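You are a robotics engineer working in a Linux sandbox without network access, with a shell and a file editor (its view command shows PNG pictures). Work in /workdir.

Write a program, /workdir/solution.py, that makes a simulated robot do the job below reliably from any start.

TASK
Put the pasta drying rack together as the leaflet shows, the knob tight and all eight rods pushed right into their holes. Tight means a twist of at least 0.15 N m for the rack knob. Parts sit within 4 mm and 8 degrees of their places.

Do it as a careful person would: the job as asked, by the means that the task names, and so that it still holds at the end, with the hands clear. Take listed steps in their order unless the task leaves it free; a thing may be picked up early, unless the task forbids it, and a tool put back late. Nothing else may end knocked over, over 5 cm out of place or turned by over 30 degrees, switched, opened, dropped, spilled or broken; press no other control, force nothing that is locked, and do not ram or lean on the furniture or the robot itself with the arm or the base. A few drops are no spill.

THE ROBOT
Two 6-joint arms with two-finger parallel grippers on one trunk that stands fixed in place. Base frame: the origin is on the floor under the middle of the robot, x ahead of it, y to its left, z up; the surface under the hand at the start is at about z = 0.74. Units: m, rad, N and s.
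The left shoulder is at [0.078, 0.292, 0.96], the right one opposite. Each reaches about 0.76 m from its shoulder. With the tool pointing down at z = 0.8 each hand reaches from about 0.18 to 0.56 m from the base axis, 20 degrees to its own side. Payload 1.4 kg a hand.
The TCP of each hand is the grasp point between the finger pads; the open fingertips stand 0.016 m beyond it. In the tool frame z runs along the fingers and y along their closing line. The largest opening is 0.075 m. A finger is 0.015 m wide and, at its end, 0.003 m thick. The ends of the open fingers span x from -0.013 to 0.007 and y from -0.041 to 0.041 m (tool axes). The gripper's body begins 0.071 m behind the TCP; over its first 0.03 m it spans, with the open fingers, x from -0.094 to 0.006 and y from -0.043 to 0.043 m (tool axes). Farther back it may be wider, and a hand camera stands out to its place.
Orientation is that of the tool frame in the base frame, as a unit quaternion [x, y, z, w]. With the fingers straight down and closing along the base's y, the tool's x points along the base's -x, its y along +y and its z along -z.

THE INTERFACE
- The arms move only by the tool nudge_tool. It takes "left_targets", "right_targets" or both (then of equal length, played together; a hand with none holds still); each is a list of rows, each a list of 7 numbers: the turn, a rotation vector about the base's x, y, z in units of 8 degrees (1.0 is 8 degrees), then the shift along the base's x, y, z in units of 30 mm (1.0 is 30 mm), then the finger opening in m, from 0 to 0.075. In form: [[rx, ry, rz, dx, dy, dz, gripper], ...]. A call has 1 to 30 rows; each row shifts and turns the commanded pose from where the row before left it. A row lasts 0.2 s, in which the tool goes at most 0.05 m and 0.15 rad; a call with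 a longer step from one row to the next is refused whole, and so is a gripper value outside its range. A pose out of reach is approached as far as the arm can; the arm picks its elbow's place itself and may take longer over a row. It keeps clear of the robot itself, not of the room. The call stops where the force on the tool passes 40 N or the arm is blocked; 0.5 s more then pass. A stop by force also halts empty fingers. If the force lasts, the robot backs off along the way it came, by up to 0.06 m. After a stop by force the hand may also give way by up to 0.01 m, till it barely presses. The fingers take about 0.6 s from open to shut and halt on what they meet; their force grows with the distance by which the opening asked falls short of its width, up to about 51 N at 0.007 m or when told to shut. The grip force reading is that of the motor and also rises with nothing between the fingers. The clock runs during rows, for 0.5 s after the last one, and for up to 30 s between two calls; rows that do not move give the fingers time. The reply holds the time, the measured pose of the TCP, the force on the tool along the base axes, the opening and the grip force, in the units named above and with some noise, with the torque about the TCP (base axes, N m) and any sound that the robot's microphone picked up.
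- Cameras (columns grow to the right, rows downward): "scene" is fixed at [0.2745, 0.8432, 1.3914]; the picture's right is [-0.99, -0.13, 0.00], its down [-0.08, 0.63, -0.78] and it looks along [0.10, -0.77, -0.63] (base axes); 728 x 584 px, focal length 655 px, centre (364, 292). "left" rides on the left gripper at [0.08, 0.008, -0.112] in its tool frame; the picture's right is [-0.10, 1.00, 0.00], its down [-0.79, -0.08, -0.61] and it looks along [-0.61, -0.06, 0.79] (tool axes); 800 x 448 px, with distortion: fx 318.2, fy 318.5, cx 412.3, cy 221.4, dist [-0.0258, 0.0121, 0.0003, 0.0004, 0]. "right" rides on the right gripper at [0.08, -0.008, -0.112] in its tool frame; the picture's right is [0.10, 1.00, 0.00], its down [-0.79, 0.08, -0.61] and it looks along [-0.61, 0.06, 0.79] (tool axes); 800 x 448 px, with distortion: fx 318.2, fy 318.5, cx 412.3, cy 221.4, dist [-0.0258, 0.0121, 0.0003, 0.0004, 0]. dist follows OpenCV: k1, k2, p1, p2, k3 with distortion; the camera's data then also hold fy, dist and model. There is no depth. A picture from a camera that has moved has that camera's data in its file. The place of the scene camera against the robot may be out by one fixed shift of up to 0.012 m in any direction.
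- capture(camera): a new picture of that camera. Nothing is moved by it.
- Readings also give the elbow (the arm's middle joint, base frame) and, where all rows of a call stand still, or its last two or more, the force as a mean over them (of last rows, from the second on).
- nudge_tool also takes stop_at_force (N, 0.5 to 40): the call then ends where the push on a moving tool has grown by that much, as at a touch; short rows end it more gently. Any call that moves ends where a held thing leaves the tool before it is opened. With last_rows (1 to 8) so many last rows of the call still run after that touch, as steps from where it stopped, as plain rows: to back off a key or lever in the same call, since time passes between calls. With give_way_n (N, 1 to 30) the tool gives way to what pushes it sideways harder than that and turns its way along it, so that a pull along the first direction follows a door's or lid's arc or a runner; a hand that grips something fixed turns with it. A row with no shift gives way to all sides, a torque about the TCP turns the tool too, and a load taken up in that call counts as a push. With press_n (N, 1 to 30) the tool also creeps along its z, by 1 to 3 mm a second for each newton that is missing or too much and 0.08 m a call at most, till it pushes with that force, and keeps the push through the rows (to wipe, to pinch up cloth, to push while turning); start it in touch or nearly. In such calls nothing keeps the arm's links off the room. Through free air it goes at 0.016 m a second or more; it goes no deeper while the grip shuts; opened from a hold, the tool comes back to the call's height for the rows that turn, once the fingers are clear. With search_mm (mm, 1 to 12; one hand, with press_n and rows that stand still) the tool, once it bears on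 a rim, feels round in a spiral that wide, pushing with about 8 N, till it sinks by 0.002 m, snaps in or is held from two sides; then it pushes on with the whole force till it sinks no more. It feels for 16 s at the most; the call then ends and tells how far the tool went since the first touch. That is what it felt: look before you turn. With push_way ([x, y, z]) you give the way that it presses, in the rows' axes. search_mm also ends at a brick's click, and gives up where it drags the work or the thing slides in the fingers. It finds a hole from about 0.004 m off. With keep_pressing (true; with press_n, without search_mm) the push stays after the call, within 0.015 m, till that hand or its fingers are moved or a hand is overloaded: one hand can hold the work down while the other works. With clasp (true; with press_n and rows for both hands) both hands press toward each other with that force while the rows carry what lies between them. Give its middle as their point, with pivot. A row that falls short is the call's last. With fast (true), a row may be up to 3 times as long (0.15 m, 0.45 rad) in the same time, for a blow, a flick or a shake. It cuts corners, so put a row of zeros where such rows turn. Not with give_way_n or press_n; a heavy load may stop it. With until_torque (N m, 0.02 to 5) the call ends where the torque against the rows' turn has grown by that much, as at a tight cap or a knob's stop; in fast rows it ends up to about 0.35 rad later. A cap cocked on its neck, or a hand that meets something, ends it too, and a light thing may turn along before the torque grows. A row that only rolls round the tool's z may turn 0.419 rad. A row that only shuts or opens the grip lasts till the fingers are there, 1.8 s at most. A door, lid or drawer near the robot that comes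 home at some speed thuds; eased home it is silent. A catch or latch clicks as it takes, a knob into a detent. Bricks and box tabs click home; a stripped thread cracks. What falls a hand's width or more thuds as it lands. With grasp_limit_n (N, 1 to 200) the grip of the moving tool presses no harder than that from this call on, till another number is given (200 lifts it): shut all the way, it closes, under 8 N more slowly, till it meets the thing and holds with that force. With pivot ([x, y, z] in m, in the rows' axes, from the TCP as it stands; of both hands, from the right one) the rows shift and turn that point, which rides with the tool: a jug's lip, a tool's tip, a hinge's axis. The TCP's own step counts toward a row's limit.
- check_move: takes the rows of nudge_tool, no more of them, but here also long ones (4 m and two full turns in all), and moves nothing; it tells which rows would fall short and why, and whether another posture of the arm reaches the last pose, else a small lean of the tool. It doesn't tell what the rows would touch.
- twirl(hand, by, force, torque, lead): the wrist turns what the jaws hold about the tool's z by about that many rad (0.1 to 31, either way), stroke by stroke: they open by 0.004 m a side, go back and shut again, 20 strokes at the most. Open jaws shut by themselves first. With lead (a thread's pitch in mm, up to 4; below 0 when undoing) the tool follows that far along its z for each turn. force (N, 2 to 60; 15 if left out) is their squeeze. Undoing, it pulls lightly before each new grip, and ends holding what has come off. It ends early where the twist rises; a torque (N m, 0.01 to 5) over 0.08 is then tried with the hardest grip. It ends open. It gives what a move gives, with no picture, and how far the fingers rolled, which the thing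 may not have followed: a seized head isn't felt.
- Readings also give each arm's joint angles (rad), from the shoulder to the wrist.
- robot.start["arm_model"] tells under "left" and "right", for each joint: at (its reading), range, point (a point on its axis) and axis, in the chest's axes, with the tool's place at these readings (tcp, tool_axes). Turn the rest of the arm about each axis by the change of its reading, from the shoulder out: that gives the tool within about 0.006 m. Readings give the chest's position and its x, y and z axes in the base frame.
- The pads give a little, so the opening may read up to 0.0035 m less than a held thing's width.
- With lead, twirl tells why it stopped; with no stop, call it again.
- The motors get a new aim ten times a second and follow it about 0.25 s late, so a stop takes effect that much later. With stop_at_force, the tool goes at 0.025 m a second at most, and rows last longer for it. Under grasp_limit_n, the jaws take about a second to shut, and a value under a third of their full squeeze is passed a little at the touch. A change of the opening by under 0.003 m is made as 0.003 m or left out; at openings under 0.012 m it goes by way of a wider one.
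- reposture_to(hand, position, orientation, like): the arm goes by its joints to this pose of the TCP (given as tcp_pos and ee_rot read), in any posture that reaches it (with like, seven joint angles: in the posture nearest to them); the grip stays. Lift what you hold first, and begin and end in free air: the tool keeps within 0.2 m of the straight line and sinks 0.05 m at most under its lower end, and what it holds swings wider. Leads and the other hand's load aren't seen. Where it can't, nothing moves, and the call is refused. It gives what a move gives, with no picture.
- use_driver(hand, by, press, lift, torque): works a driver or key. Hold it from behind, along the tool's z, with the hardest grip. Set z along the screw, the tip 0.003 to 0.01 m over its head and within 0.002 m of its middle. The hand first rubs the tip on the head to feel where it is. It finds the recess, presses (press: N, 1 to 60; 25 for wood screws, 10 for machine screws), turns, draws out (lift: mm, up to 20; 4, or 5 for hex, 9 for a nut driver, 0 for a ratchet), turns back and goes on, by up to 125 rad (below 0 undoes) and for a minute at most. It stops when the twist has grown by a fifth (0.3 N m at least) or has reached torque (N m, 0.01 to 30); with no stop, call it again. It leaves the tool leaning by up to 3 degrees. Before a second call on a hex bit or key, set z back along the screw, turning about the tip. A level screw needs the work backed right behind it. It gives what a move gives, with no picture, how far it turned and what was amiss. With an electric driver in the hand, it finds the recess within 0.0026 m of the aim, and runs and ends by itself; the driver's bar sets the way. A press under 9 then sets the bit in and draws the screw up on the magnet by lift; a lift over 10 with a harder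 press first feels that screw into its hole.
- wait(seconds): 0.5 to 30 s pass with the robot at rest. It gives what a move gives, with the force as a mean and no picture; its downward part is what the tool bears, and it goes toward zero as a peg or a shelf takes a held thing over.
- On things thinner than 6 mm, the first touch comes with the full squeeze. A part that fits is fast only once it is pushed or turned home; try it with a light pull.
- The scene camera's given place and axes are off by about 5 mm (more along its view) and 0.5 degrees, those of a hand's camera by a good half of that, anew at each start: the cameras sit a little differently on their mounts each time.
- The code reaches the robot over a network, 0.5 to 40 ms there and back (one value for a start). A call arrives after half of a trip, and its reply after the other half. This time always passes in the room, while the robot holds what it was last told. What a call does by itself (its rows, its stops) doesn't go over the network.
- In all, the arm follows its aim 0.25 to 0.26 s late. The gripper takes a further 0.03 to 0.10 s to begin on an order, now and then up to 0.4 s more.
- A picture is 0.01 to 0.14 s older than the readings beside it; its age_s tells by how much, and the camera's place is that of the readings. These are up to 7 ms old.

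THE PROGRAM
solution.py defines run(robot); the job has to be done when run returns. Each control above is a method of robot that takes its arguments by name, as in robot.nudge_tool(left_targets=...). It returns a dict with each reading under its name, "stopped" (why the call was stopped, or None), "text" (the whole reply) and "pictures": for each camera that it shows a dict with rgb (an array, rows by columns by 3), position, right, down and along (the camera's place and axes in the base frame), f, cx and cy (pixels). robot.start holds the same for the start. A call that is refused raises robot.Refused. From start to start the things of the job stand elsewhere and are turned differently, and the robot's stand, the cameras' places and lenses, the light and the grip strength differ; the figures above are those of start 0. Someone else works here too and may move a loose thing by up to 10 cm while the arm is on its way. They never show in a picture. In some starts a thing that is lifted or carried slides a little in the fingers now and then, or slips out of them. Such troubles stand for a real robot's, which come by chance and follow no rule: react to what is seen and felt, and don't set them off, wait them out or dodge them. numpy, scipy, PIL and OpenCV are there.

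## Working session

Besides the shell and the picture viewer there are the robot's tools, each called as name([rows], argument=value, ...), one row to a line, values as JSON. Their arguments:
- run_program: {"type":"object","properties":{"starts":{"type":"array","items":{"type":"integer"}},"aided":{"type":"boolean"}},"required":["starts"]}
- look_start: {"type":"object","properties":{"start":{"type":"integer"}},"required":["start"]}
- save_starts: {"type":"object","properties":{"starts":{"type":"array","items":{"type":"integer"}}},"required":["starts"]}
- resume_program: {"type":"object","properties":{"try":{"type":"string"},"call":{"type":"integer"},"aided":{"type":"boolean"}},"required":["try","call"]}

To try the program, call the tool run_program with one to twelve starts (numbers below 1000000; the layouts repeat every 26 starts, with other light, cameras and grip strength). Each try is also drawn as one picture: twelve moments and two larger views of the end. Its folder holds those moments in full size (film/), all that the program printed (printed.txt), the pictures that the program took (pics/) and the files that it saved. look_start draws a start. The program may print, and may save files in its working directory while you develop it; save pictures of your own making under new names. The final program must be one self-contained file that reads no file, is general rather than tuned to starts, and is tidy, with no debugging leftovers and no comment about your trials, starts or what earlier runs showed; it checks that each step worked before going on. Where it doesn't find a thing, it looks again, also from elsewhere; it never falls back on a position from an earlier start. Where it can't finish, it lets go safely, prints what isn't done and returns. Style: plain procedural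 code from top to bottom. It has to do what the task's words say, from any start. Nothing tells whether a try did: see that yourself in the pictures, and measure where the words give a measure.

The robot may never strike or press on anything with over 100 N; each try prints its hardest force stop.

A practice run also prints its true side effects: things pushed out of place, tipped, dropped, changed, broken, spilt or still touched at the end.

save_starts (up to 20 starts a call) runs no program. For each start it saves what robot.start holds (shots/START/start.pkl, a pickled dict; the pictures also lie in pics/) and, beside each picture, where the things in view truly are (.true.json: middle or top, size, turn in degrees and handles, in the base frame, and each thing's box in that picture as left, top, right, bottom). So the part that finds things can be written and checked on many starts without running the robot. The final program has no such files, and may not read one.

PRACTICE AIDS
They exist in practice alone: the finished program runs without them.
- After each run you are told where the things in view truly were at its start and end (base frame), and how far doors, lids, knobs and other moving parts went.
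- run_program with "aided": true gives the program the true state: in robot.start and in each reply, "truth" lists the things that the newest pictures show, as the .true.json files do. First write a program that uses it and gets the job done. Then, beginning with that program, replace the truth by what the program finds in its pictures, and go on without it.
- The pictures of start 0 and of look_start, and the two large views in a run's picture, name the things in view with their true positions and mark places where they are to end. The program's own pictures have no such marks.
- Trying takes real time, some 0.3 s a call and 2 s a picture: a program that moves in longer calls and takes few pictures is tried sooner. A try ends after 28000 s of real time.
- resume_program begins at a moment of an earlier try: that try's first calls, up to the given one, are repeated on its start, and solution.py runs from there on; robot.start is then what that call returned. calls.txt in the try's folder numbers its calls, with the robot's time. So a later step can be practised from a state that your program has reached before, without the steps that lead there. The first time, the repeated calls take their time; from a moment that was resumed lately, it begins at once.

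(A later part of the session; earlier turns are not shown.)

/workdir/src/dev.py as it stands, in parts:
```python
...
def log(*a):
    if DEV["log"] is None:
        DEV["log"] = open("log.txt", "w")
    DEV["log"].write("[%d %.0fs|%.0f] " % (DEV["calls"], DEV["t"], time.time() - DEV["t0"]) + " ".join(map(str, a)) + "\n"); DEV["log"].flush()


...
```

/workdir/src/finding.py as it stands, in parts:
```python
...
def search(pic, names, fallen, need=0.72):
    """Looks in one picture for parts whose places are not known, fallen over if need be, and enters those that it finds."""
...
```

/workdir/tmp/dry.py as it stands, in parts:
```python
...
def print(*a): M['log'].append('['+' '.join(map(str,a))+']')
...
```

View /workdir/tmp/slit.png

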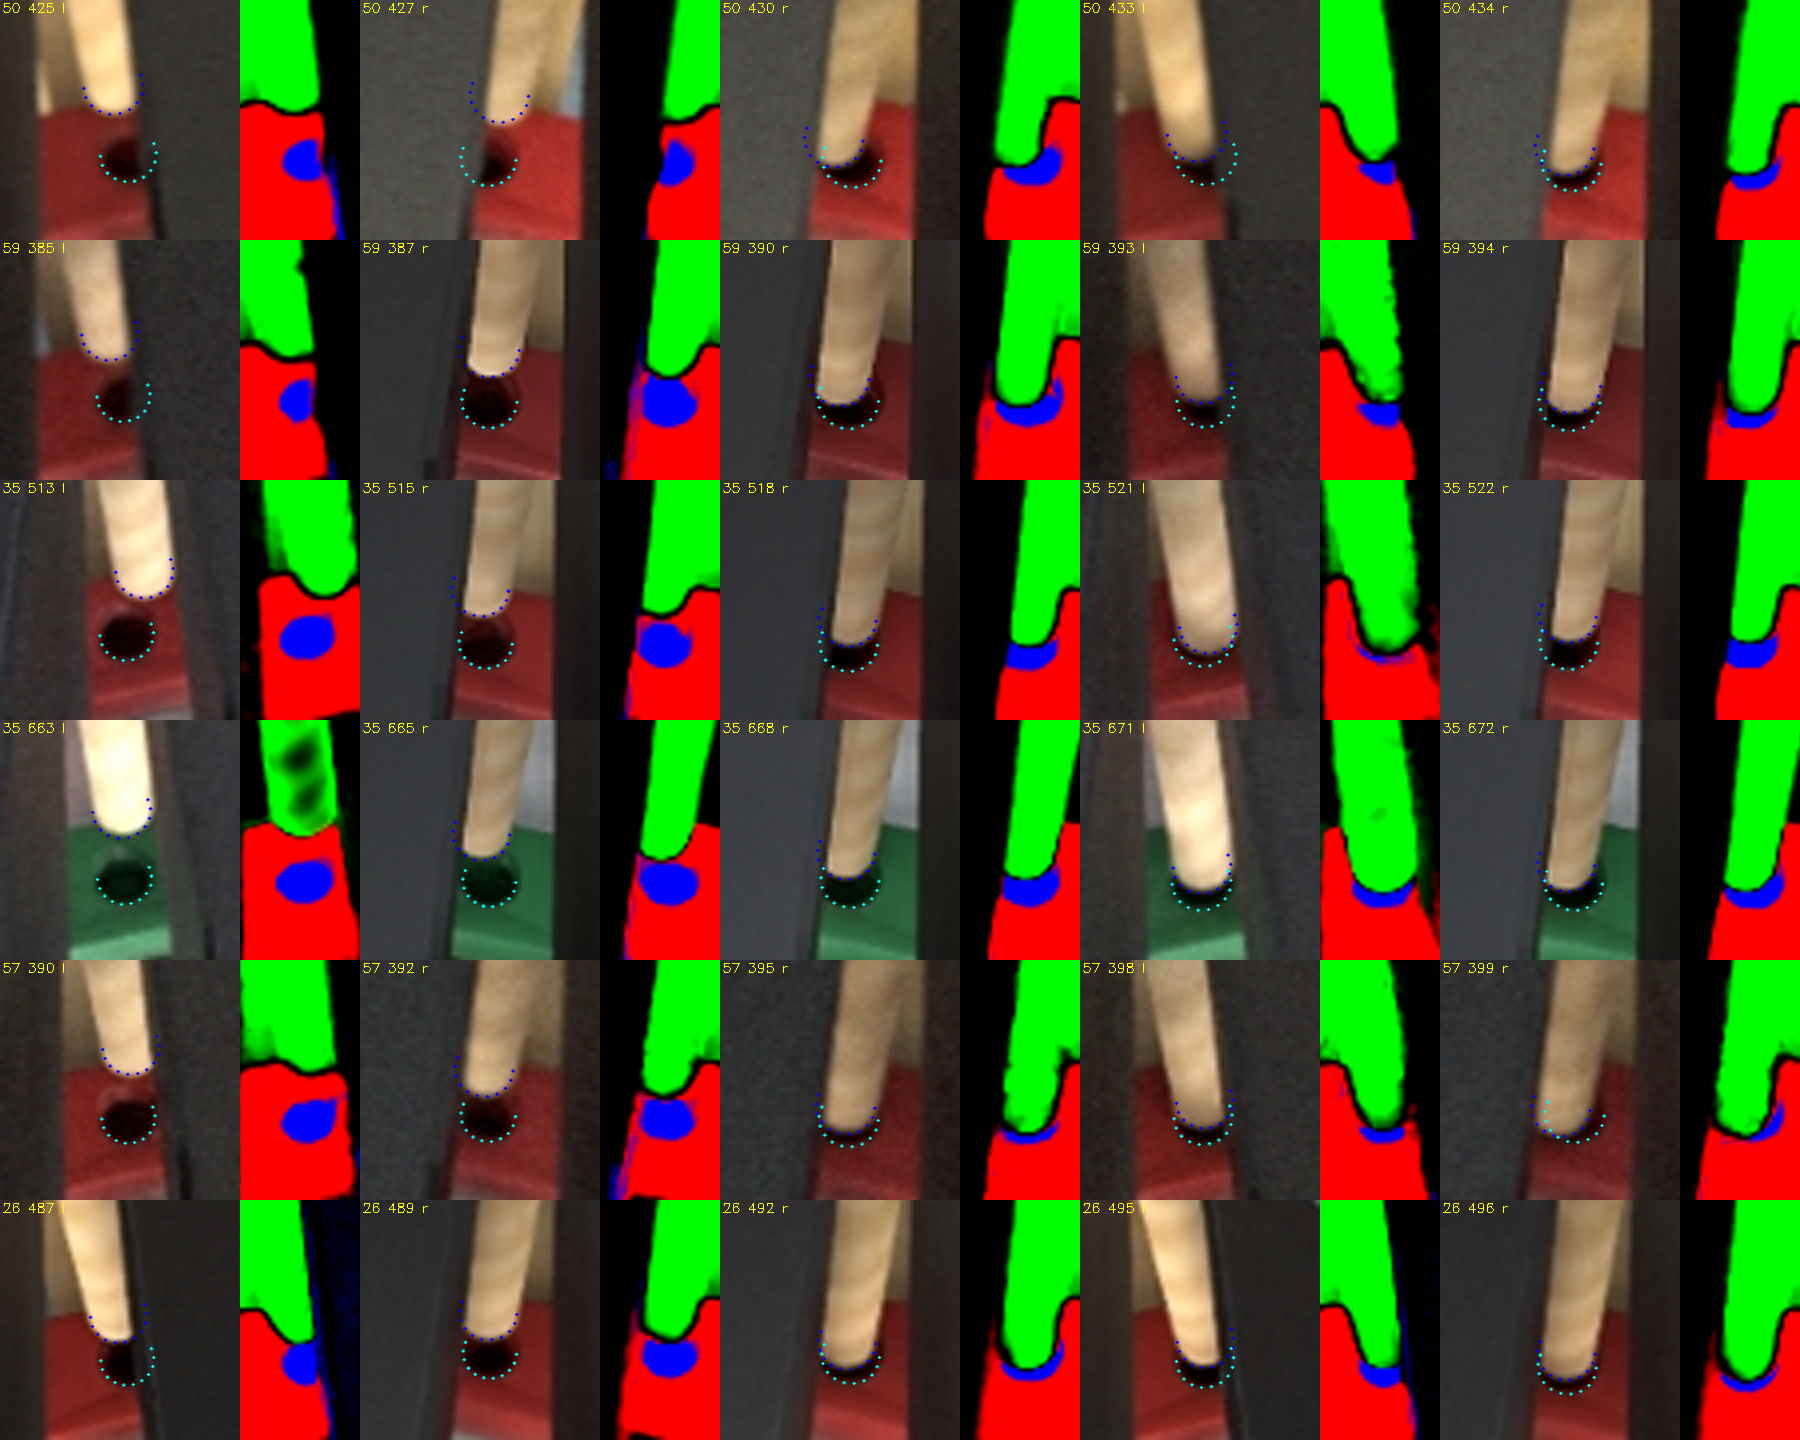

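```bash
cd /workdir; python3 - <<'E'
import re,glob,numpy as np
for f in sorted(glob.glob('runs/04[57]_*/log.txt')):
    L=[l for l in open(f)]
    out=[]
    run=[]
    for l in L+['x']:
        m=re.search(r'move left .* right .*\| r\d \[(.*?)\] r\d \[(.*?)\]',l)
        if m: run.append(float(m[1].split()[2])+float(m[2].split()[2]))
        else:
            if len(run)>=6: out.append('%.0f/%.0f'%(run[-2],run[-1]))
            run=[]
    if out: print(f[5:17],' '.join(out))
E
grep -h "check_rods" runs/045_*/log.txt | awk 'length>380' | cut -c1-520 | tail -14
```

```text
045_start10/ 40/40 40/39 39/39 40/40
045_start13/ 40/40 40/40 40/39 40/39
045_start15/ 38/37 41/40 40/39 40/39
045_start20/ 37/37 39/39 39/40 39/39
045_start21/ 39/39 37/37 38/39 37/38
045_start8/l 38/39 37/38 37/37 37/37
047_start26/ 38/39 20/26 18/20 35/37 35/37 35/38
047_start27/ 37/38 37/38 37/39 37/39 37/38
047_start29/ 40/40 21/21 38/39 38/39 37/38
047_start35/ 39/39 20/23 18/20 35/38 36/38 18/20 15/18 16/20 34/37
047_start48/ 39/39 37/37 37/38 39/38
047_start49/ 38/39 38/39 39/40 39/39 38/39
047_start50/ 19/20
047_start51/ 39/40 38/39 38/39 39/40
047_start57/ 39/39 39/38 39/39 38/38
047_start59/ 20/21 15/19 32/36 33/37 32/36 32/36 33/37 16/20 16/23 15/23 15/20 14/23 13/18 15/18 15/19 14/19 14/20 14/20 14/19 14/19 14/18 32/37 34/38 36/42 32/38 33/39 33/38 32/37
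047_start71/ 40/39 41/39 41/41 39/38
```

```bash
cd /workdir; for f in runs/045_*/log.txt runs/047_*/log.txt; do grep "check_rods" $f | tail -2 | sed -e 's/ off [0-9.]*//g' -e 's/true //g' -e "s|^|${f:5:11} |" | cut -c1-260; done
```

```text
045_start10 [939 1113s|1952]   check_rods r8 19.2 (r 80.6 z -4) | r4 18.4 (r 81.3 z -4) | r7 19.0 (r 81.5 z -4) | r3 18.7 (r 81.4 z -4) | r6 18.2 (r 82.0 z -4) | r2 18.6 (r 81.1 z -4) | r5 18.6 (r 81.0 z -3) | r1 18.8 (r 81.0 z -3)
045_start10 [950 1135s|1971]   check_rods r8 19.5 (r 80.6 z -4) | r4 18.5 (r 81.3 z -4) | r7 19.0 (r 81.5 z -4) | r3 18.5 (r 81.4 z -4) | r6 17.9 (r 82.0 z -4) | r2 18.3 (r 81.1 z -4) | r5 18.4 (r 81.0 z -3) | r1 18.6 (r 81.0 z -3)
045_start13 [570 843s|1507]   check_rods r8 18.1 (r 81.3 z -4) | r4 18.5 (r 80.7 z -4) | r7 18.8 (r 80.9 z -4) | r3 18.6 (r 81.5 z -4) | r6 19.5 (r 80.1 z -4) | r2 18.4 (r 82.0 z -4) | r5 18.5 (r 81.0 z -3) | r1 18.7 (r 81.0 z -3)
045_start13 [577 857s|1519]   check_rods r8 20.6 (r 81.3 z -4) | r4 17.6 (r 80.7 z -4) | r7 17.9 (r 80.9 z -4) | r3 18.6 (r 81.5 z -4) | r6 21.7 (r 80.1 z -4) | r2 18.7 (r 82.0 z -4) | r5 18.1 (r 81.0 z -3) | r1 18.4 (r 81.0 z -3)
045_start15 [627 884s|1600]   check_rods r4 19.1 (r 80.7 z -4) | r8 18.0 (r 81.3 z -4) | r3 17.7 (r 80.7 z -4) | r7 18.0 (r 80.6 z -4) | r2 18.8 (r 80.0 z -4) | r6 18.3 (r 82.0 z -4) | r1 18.9 (r 81.0 z -3) | r5 19.1 (r 81.0 z -4)
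045_start15 [637 904s|1617]   check_rods r4 17.6 (r 80.7 z -4) | r8 18.3 (r 81.3 z -4) | r3 17.9 (r 80.7 z -4) | r7 17.9 (r 80.6 z -4) | r2 18.7 (r 80.0 z -4) | r6 18.3 (r 82.0 z -4) | r1 18.5 (r 81.0 z -3) | r5 18.0 (r 81.0 z -4)
045_start20 [639 871s|1554]   check_rods r8 18.6 (r 79.9 z -4) | r4 18.3 (r 82.0 z -4) | r7 18.7 (r 80.6 z -4) | r3 19.5 (r 80.7 z -4) | r6 19.7 (r 81.0 z -4) | r2 18.5 (r 81.0 z -4) | r5 18.8 (r 80.0 z -4) | r1 18.8 (r 82.0 z -4)
045_start20 [646 885s|1566]   check_rods r8 18.0 (r 79.9 z -4) | r4 17.8 (r 82.0 z -4) | r7 18.4 (r 80.6 z -4) | r3 19.3 (r 80.7 z -4) | r6 18.8 (r 81.0 z -4) | r2 18.4 (r 81.0 z -4) | r5 17.7 (r 80.0 z -4) | r1 18.6 (r 82.0 z -4)
045_start21 [612 845s|1513]   check_rods r4 18.1 (r 81.3 z -4) | r8 18.3 (r 80.6 z -4) | r3 18.2 (r 80.6 z -4) | r7 18.3 (r 81.4 z -4) | r2 18.2 (r 81.0 z -4) | r6 19.5 (r 81.0 z -4) | r1 18.5 (r 81.0 z -4) | r5 18.8 (r 81.0 z -3)
045_start21 [619 858s|1523]   check_rods r4 17.6 (r 81.3 z -4) | r8 17.3 (r 80.6 z -4) | r3 18.3 (r 80.6 z -4) | r7 17.1 (r 81.4 z -4) | r2 19.0 (r 81.0 z -4) | r6 18.6 (r 81.0 z -4) | r1 18.2 (r 81.0 z -4) | r5 18.3 (r 81.0 z -3)
045_start8/ [592 856s|1535]   check_rods r4 18.8 (r 80.6 z -4) | r8 18.3 (r 81.4 z -4) | r3 18.0 (r 81.3 z -4) | r7 19.7 (r 81.4 z -4) | r2 18.1 (r 81.1 z -4) | r6 19.3 (r 81.1 z -4) | r1 18.3 (r 81.1 z -4) | r5 18.9 (r 81.0 z -3)
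045_start8/ [599 871s|1546]   check_rods r4 17.9 (r 80.6 z -4) | r8 17.9 (r 81.4 z -4) | r3 17.7 (r 81.3 z -4) | r7 17.9 (r 81.4 z -4) | r2 16.8 (r 81.1 z -4) | r6 18.5 (r 81.1 z -4) | r1 17.9 (r 81.1 z -4) | r5 19.0 (r 81.0 z -3)
047_start26 [659 901s|1656]   check_rods r8 18.2 | r4 18.2 | r7 18.6 | r1 17.7 | r6 18.8 | r3 19.2 | r5 18.7 | r2 19.4
047_start26 [679 952s|1695] AT check_rods < inspect < next_step < next_step < work
047_start27 [629 910s|1568]   check_rods r4 18.3 | r7 18.4 | r3 18.4 | r8 17.9 | r1 19.1 | r5 19.2 | r6 18.5 | r2 18.3
047_start27 [640 932s|1587]   check_rods r4 17.9 | r7 18.3 | r3 18.1 | r8 17.9 | r1 22.4 | r5 19.2 | r6 18.5 | r2 18.9
047_start29 [548 820s|1466]   check_rods r8 18.5 | r4 18.2 | r7 18.4 | r3 18.2 | r6 18.0 | r2 18.7 | r5 18.6 | r1 18.9
047_start29 [562 851s|1491]   check_rods r8 17.5 | r4 18.2 | r7 17.8 | r3 17.9 | r6 18.6 | r2 18.3 | r5 17.7 | r1 18.7
047_start35 [739 986s|1856]   check_rods r8 18.5 | r4 19.6 | r7 18.3 | r3 18.6 | r6 20.8 | r2 19.6 | r5 18.8 | r1 18.7
047_start35 [746 1001s|1871]   check_rods r8 18.0 | r4 18.0 | r7 18.3 | r3 18.2 | r6 22.9 | r2 18.5 | r5 18.5 | r1 18.9
047_start48 [567 836s|1487]   check_rods r4 18.5 | r8 18.6 | r3 18.4 | r7 19.9 | r2 18.1 | r6 18.3 | r1 18.5 | r5 18.8
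047_start48 [575 851s|1500]   check_rods r4 18.5 | r8 17.7 | r3 18.3 | r7 17.8 | r2 18.2 | r6 18.5 | r1 18.4 | r5 18.7
047_start49 [628 926s|1600]   check_rods r1 18.5 | r7 18.2 | r3 17.9 | r6 18.7 | r4 18.7 | r5 18.3 | r2 18.7 | r8 18.4
047_start49 [635 942s|1613]   check_rods r1 18.6 | r7 18.3 | r3 18.8 | r6 18.0 | r4 18.0 | r5 17.8 | r2 18.6 | r8 18.2
047_start51 [584 817s|1527]   check_rods r2 18.4 | r7 18.2 | r4 18.2 | r8 18.8 | r3 18.9 | r6 18.5 | r1 18.6 | r5 18.7
047_start51 [591 833s|1539]   check_rods r2 17.9 | r7 17.6 | r4 18.7 | r8 17.5 | r3 18.9 | r6 18.1 | r1 18.2 | r5 18.7
047_start57 [586 865s|1502]   check_rods r8 19.0 | r4 18.4 | r7 18.3 | r3 19.3 | r6 18.3 | r2 19.3 | r5 19.1 | r1 18.9
047_start57 [594 880s|1516]   check_rods r8 18.0 | r4 18.1 | r7 19.2 | r3 17.4 | r6 19.7 | r2 18.9 | r5 19.4 | r1 18.1
047_start59 [990 1217s|2460]   check_rods r4 19.0 | r8 18.6 | r3 18.9 | r7 19.0 | r2 19.5 | r6 18.8 | r1 18.6 | r5 19.0
047_start59 [997 1232s|2470]   check_rods r4 18.1 | r8 17.9 | r3 19.2 | r7 18.8 | r2 16.0 | r6 18.8 | r1 18.2 | r5 19.0
047_start71 [610 921s|1585]   check_rods r4 18.7 | r8 17.9 | r3 19.9 | r7 18.6 | r2 19.3 | r6 18.2 | r1 19.0 | r5 18.9
047_start71 [617 936s|1598]   check_rods r4 21.3 | r8 16.9 | r3 20.6 | r7 18.4 | r2 18.8 | r6 20.0 | r1 19.4 | r5 20.0
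```

```bash
cd /workdir; wc -l src/*.py; cat build.sh; cat src/head.py src/shapes.py
```

```text
   444 src/belief.py
   167 src/dev.py
   189 src/finding.py
   464 src/handling.py
    12 src/head.py
   162 src/kin.py
   127 src/looking.py
   329 src/motion.py
   159 src/shapes.py
   595 src/task.py
   147 src/vision.py
    14 src/x1.py
     8 src/x2.py
    31 src/x3.py
    16 src/x4.py
    18 src/x5.py
  2882 total
#!/bin/bash
# build.sh            final program
# build.sh dev [ck]   with logging, optionally resuming from a checkpoint
cd /workdir/src; cat head.py kin.py shapes.py vision.py belief.py finding.py motion.py looking.py handling.py task.py > ../solution.py
if [ "$1" = dev ]; then cat dev.py >> ../solution.py; echo "RESUME = '${2:+/workdir/runs/$2}'" >> ../solution.py; [ -n "$3" ] && cat $3.py >> ../solution.py; fi
python3 -m py_compile ../solution.py && wc -l ../solution.py
"""Puts the pasta drying rack together as its leaflet shows."""

from functools import lru_cache
from itertools import product

import cv2
import numpy as np
from scipy.linalg import block_diag, eigh
from scipy.spatial import ConvexHull
from scipy.spatial.distance import cdist
from scipy.spatial.transform import Rotation



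# ---------------------------------------------------------------- shapes of the parts

TABLE = 0.74
HUB_HALF, ROD_HALF = 0.0293, 0.07
POST_SHOULDER, POST_COLLAR, POST_NECK, POST_HEAD, POST_END = -0.1077, 0.0419, 0.0985, 0.1227, 0.135


def solid(corners):
    """The half-spaces of a convex body, repeated to a fixed count."""
    planes = ConvexHull(np.array(corners, float)).equations
    return np.resize(planes[np.unique(planes.round(5) + 0.0, axis=0, return_index=True)[1]], (10, 4))


def ring(half, z, angle=0.0, count=4):
    a = angle + (np.arange(count) + 0.5) * 2 * np.pi / count
    r = half / np.cos(np.pi / count)
    return np.column_stack([r * np.cos(a), r * np.sin(a), np.full(count, z)])


def new_shape(colour, boxes):
    return {"colour": colour, "boxes": np.array(boxes, float), "edges": [], "solids": [], "lathe": []}


def add_edge(shape, a, b, normal_1, normal_2):
    a, b = np.array(a, float), np.array(b, float)
    count = max(1, int(np.linalg.norm(b - a) / 0.0035))
    for i in range(count):
        shape["edges"].append(np.concatenate([a + (b - a) * (i + 1) / (count + 1), unit(b - a), unit(normal_1), unit(normal_2)]))


def add_rim(shape, corners, face, bevel=0.0, hole=False):
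    """The edges round a flat face, or round a hole in it."""
    for a, b in zip(corners, np.roll(corners, -1, 0)):
        add_edge(shape, a, b, face, face if hole else unit((a + b) / 2 - corners.mean(0)) + bevel * face)


def add_block(shape, half, bottom, top, angle=0.0, ends=(True, True)):
    low, high = ring(half, bottom, angle), ring(half, top, angle)
    shape["solids"].append(solid(np.vstack([low, high])))
    for i in range(4):
        R = rz(angle + i * np.pi / 2)
        add_edge(shape, low[i], high[i], R[:, 0], R[:, 1])
    if ends[0]:
        add_rim(shape, low, -UP)
    if ends[1]:
        add_rim(shape, high, UP)


def add_lathe(shape, profile):
    """A turned surface, from (radius, height) pairs that run upwards."""
    for (r0, z0), (r1, z1) in zip(profile, profile[1:]):
        count = max(1, int(np.hypot(r1 - r0, z1 - z0) / 0.003))
        for f in (np.arange(count) + 0.5) / count:
            shape["lathe"].append([r0 + f * (r1 - r0), z0 + f * (z1 - z0), *unit([z1 - z0, r0 - r1])])


def finished(shape):
    shape["edges"] = np.reshape(shape["edges"], (-1, 12))
    shape["lathe"] = np.reshape(shape["lathe"], (-1, 4))
    shape["solids"] = np.array(shape["solids"])
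    balls = []
    for box in shape["boxes"]:
        radius = box[3:].min()
        spans = [np.linspace(radius - h, h - radius, int(np.ceil(h / radius * 1.2 - 0.3))) for h in box[3:]]
        balls += [[box[0] + x, box[1] + y, box[2] + z, radius] for x in spans[0] for y in spans[1] for z in spans[2]]
    shape["balls"] = np.array(balls)
    return shape


def hub_shape(colour, bore):
    shape = new_shape(colour, [[0, 0, 0, HUB_HALF, HUB_HALF, 0.012]])
    add_block(shape, HUB_HALF, -0.012, 0.012)
    for s in (-1, 1):
        add_rim(shape, ring(bore, s * 0.012), s * UP, hole=True)
    for k in range(4):
        R = rz(k * np.pi / 2) @ ry(np.pi / 2)
        add_rim(shape, ring(0.0062, HUB_HALF, count=12) @ R.T, R[:, 2], hole=True)
    return finished(shape)


def spacer_shape():
    shape = new_shape("white", [[0, 0, 0, 0.014, 0.014, 0.017]])
    add_block(shape, 0.014, -0.017, 0.017)
    for s in (-1, 1):
        add_rim(shape, ring(0.0086, s * 0.017), s * UP, hole=True)
    return finished(shape)


def knob_shape():
    shape = new_shape("brown", [[0, 0, 0, 0.016, 0.016, 0.016]])
    add_lathe(shape, [(0.014, z) for z in np.linspace(-0.016, -0.002, 8)])
    add_lathe(shape, [(0.016 * np.cos(a) ** 0.8, 0.0055 + 0.0105 * np.sign(a) * np.abs(np.sin(a)) ** 0.8) for a in np.linspace(-0.3, 1.5, 14)])
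    add_rim(shape, ring(0.014, -0.016, count=32), -UP)
    shape["solids"].append(solid(np.vstack([ring(0.0125, -0.016, count=8), ring(0.0125, 0.011, count=8)])))
    return finished(shape)


def bar_shape(notch_up):
    shape = new_shape("wood", [[0, 0, 0, 0.12, 0.02, 0.014]])
    w, h, n, c = 0.02, 0.014, 0.0203, 0.002
    arm = [(0.07, h), (0.12, -0.002), (0.12, -h)]
    half = [(n, 0), (n, h - c), (n + c, h)] + arm if notch_up else arm + [(n + c, -h), (n, c - h), (n, 0)]
    profile = np.array(half + [(-x, z) for x, z in half[::-1]])
    ahead = np.roll(profile, -1, 0)
    normals = [unit([a[1] - b[1], 0, b[0] - a[0]]) for a, b in zip(profile, ahead)]
    for i, (a, b) in enumerate(zip(profile, ahead)):
        for s in (-1, 1):
            add_edge(shape, (a[0], s * w, a[1]), (b[0], s * w, b[1]), normals[i], (0, s, 0))
        if abs(a[0]) != 0.07:
            add_edge(shape, (a[0], -w, a[1]), (a[0], w, a[1]), normals[i], normals[i - 1])
    far = -h if notch_up else h
    for s in (-1, 1):
        shape["solids"].append(solid([(s * x, y, z) for x, z in half + [(n, far)] for y in (-w, w)]))
    shape["solids"].append(solid([(x, y, z) for x in (-n - c, n + c) for y in (-w, w) for z in (0, far)]))
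    add_rim(shape, ring(0.0083, 0 if notch_up else h), UP, hole=True)
    return finished(shape)


def post_shape():
    shape = new_shape("wood", [[0, 0, -0.0328, 0.013, 0.013, 0.0745], [0, 0, 0, 0.008, 0.008, POST_END]])
    add_block(shape, 0.008, 0.002 - POST_END, POST_SHOULDER, ends=(True, False))
    add_rim(shape, ring(0.006, -POST_END), -UP, bevel=1.0)
    add_block(shape, 0.013, POST_SHOULDER, POST_COLLAR)
    add_block(shape, 0.008, POST_COLLAR, POST_NECK, ends=(False, True))
    add_block(shape, 0.0055, POST_NECK, POST_HEAD, np.pi / 4, ends=(False, True))
    return finished(shape)


def rod_shape():
    """A rod along its own z."""
    shape = new_shape("wood", [[0, 0, 0, 0.005, 0.005, ROD_HALF]])
    r, c = 0.005, 0.0016
    add_lathe(shape, [(r, c - ROD_HALF), (r, ROD_HALF - c)])
    for s in (-1, 1):
        add_rim(shape, ring(r - c, s * ROD_HALF, count=10), s * UP, bevel=1.0)
        corners = ring(r, s * (ROD_HALF - c), count=10)
        for a, b in zip(corners, np.roll(corners, 1, 0)):
            out = unit((a + b) * [1, 1, 0])
            add_edge(shape, a, b, out, out + s * UP)
    shape["solids"].append(solid(np.vstack([ring(0.0043, c - ROD_HALF, count=8), ring(0.0043, ROD_HALF - c, count=8)])))
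    return finished(shape)


@lru_cache(maxsize=None)
def gripper_solids(width):
    """What the fingers and the gripper's body can hide, in the tool frame."""
    finger = [(-0.007, 0, 0.016), (0.006, 0, 0.016), (-0.007, 0.003, 0.016), (0.006, 0.003, 0.016),
              (0.007, 0, -0.068), (-0.074, 0, -0.068), (0.007, 0.03, -0.068), (-0.074, 0.03, -0.068)]
    bodies = [solid([(x, s * (width / 2 + y), z) for x, y, z in finger]) for s in (-1, 1)]
    return np.array(bodies + [solid([(x, y, z) for x in (-0.096, 0.007) for y in (-0.046, 0.046) for z in (-0.062, -0.105)])])


LOWER, UPPER, POST, RED, SPACER, GREEN, KNOB = ("lower foot bar", "upper foot bar", "rack post", "red hub",
                                                "white spacer", "green hub", "rack knob")
RODS = ["drying rod %d" % (i + 1) for i in range(8)]
SHAPES = {LOWER: bar_shape(True), UPPER: bar_shape(False), POST: post_shape(), RED: hub_shape("red", 0.0083),
          SPACER: spacer_shape(), GREEN: hub_shape("green", 0.0059), KNOB: knob_shape(), **dict.fromkeys(RODS, rod_shape())}
```

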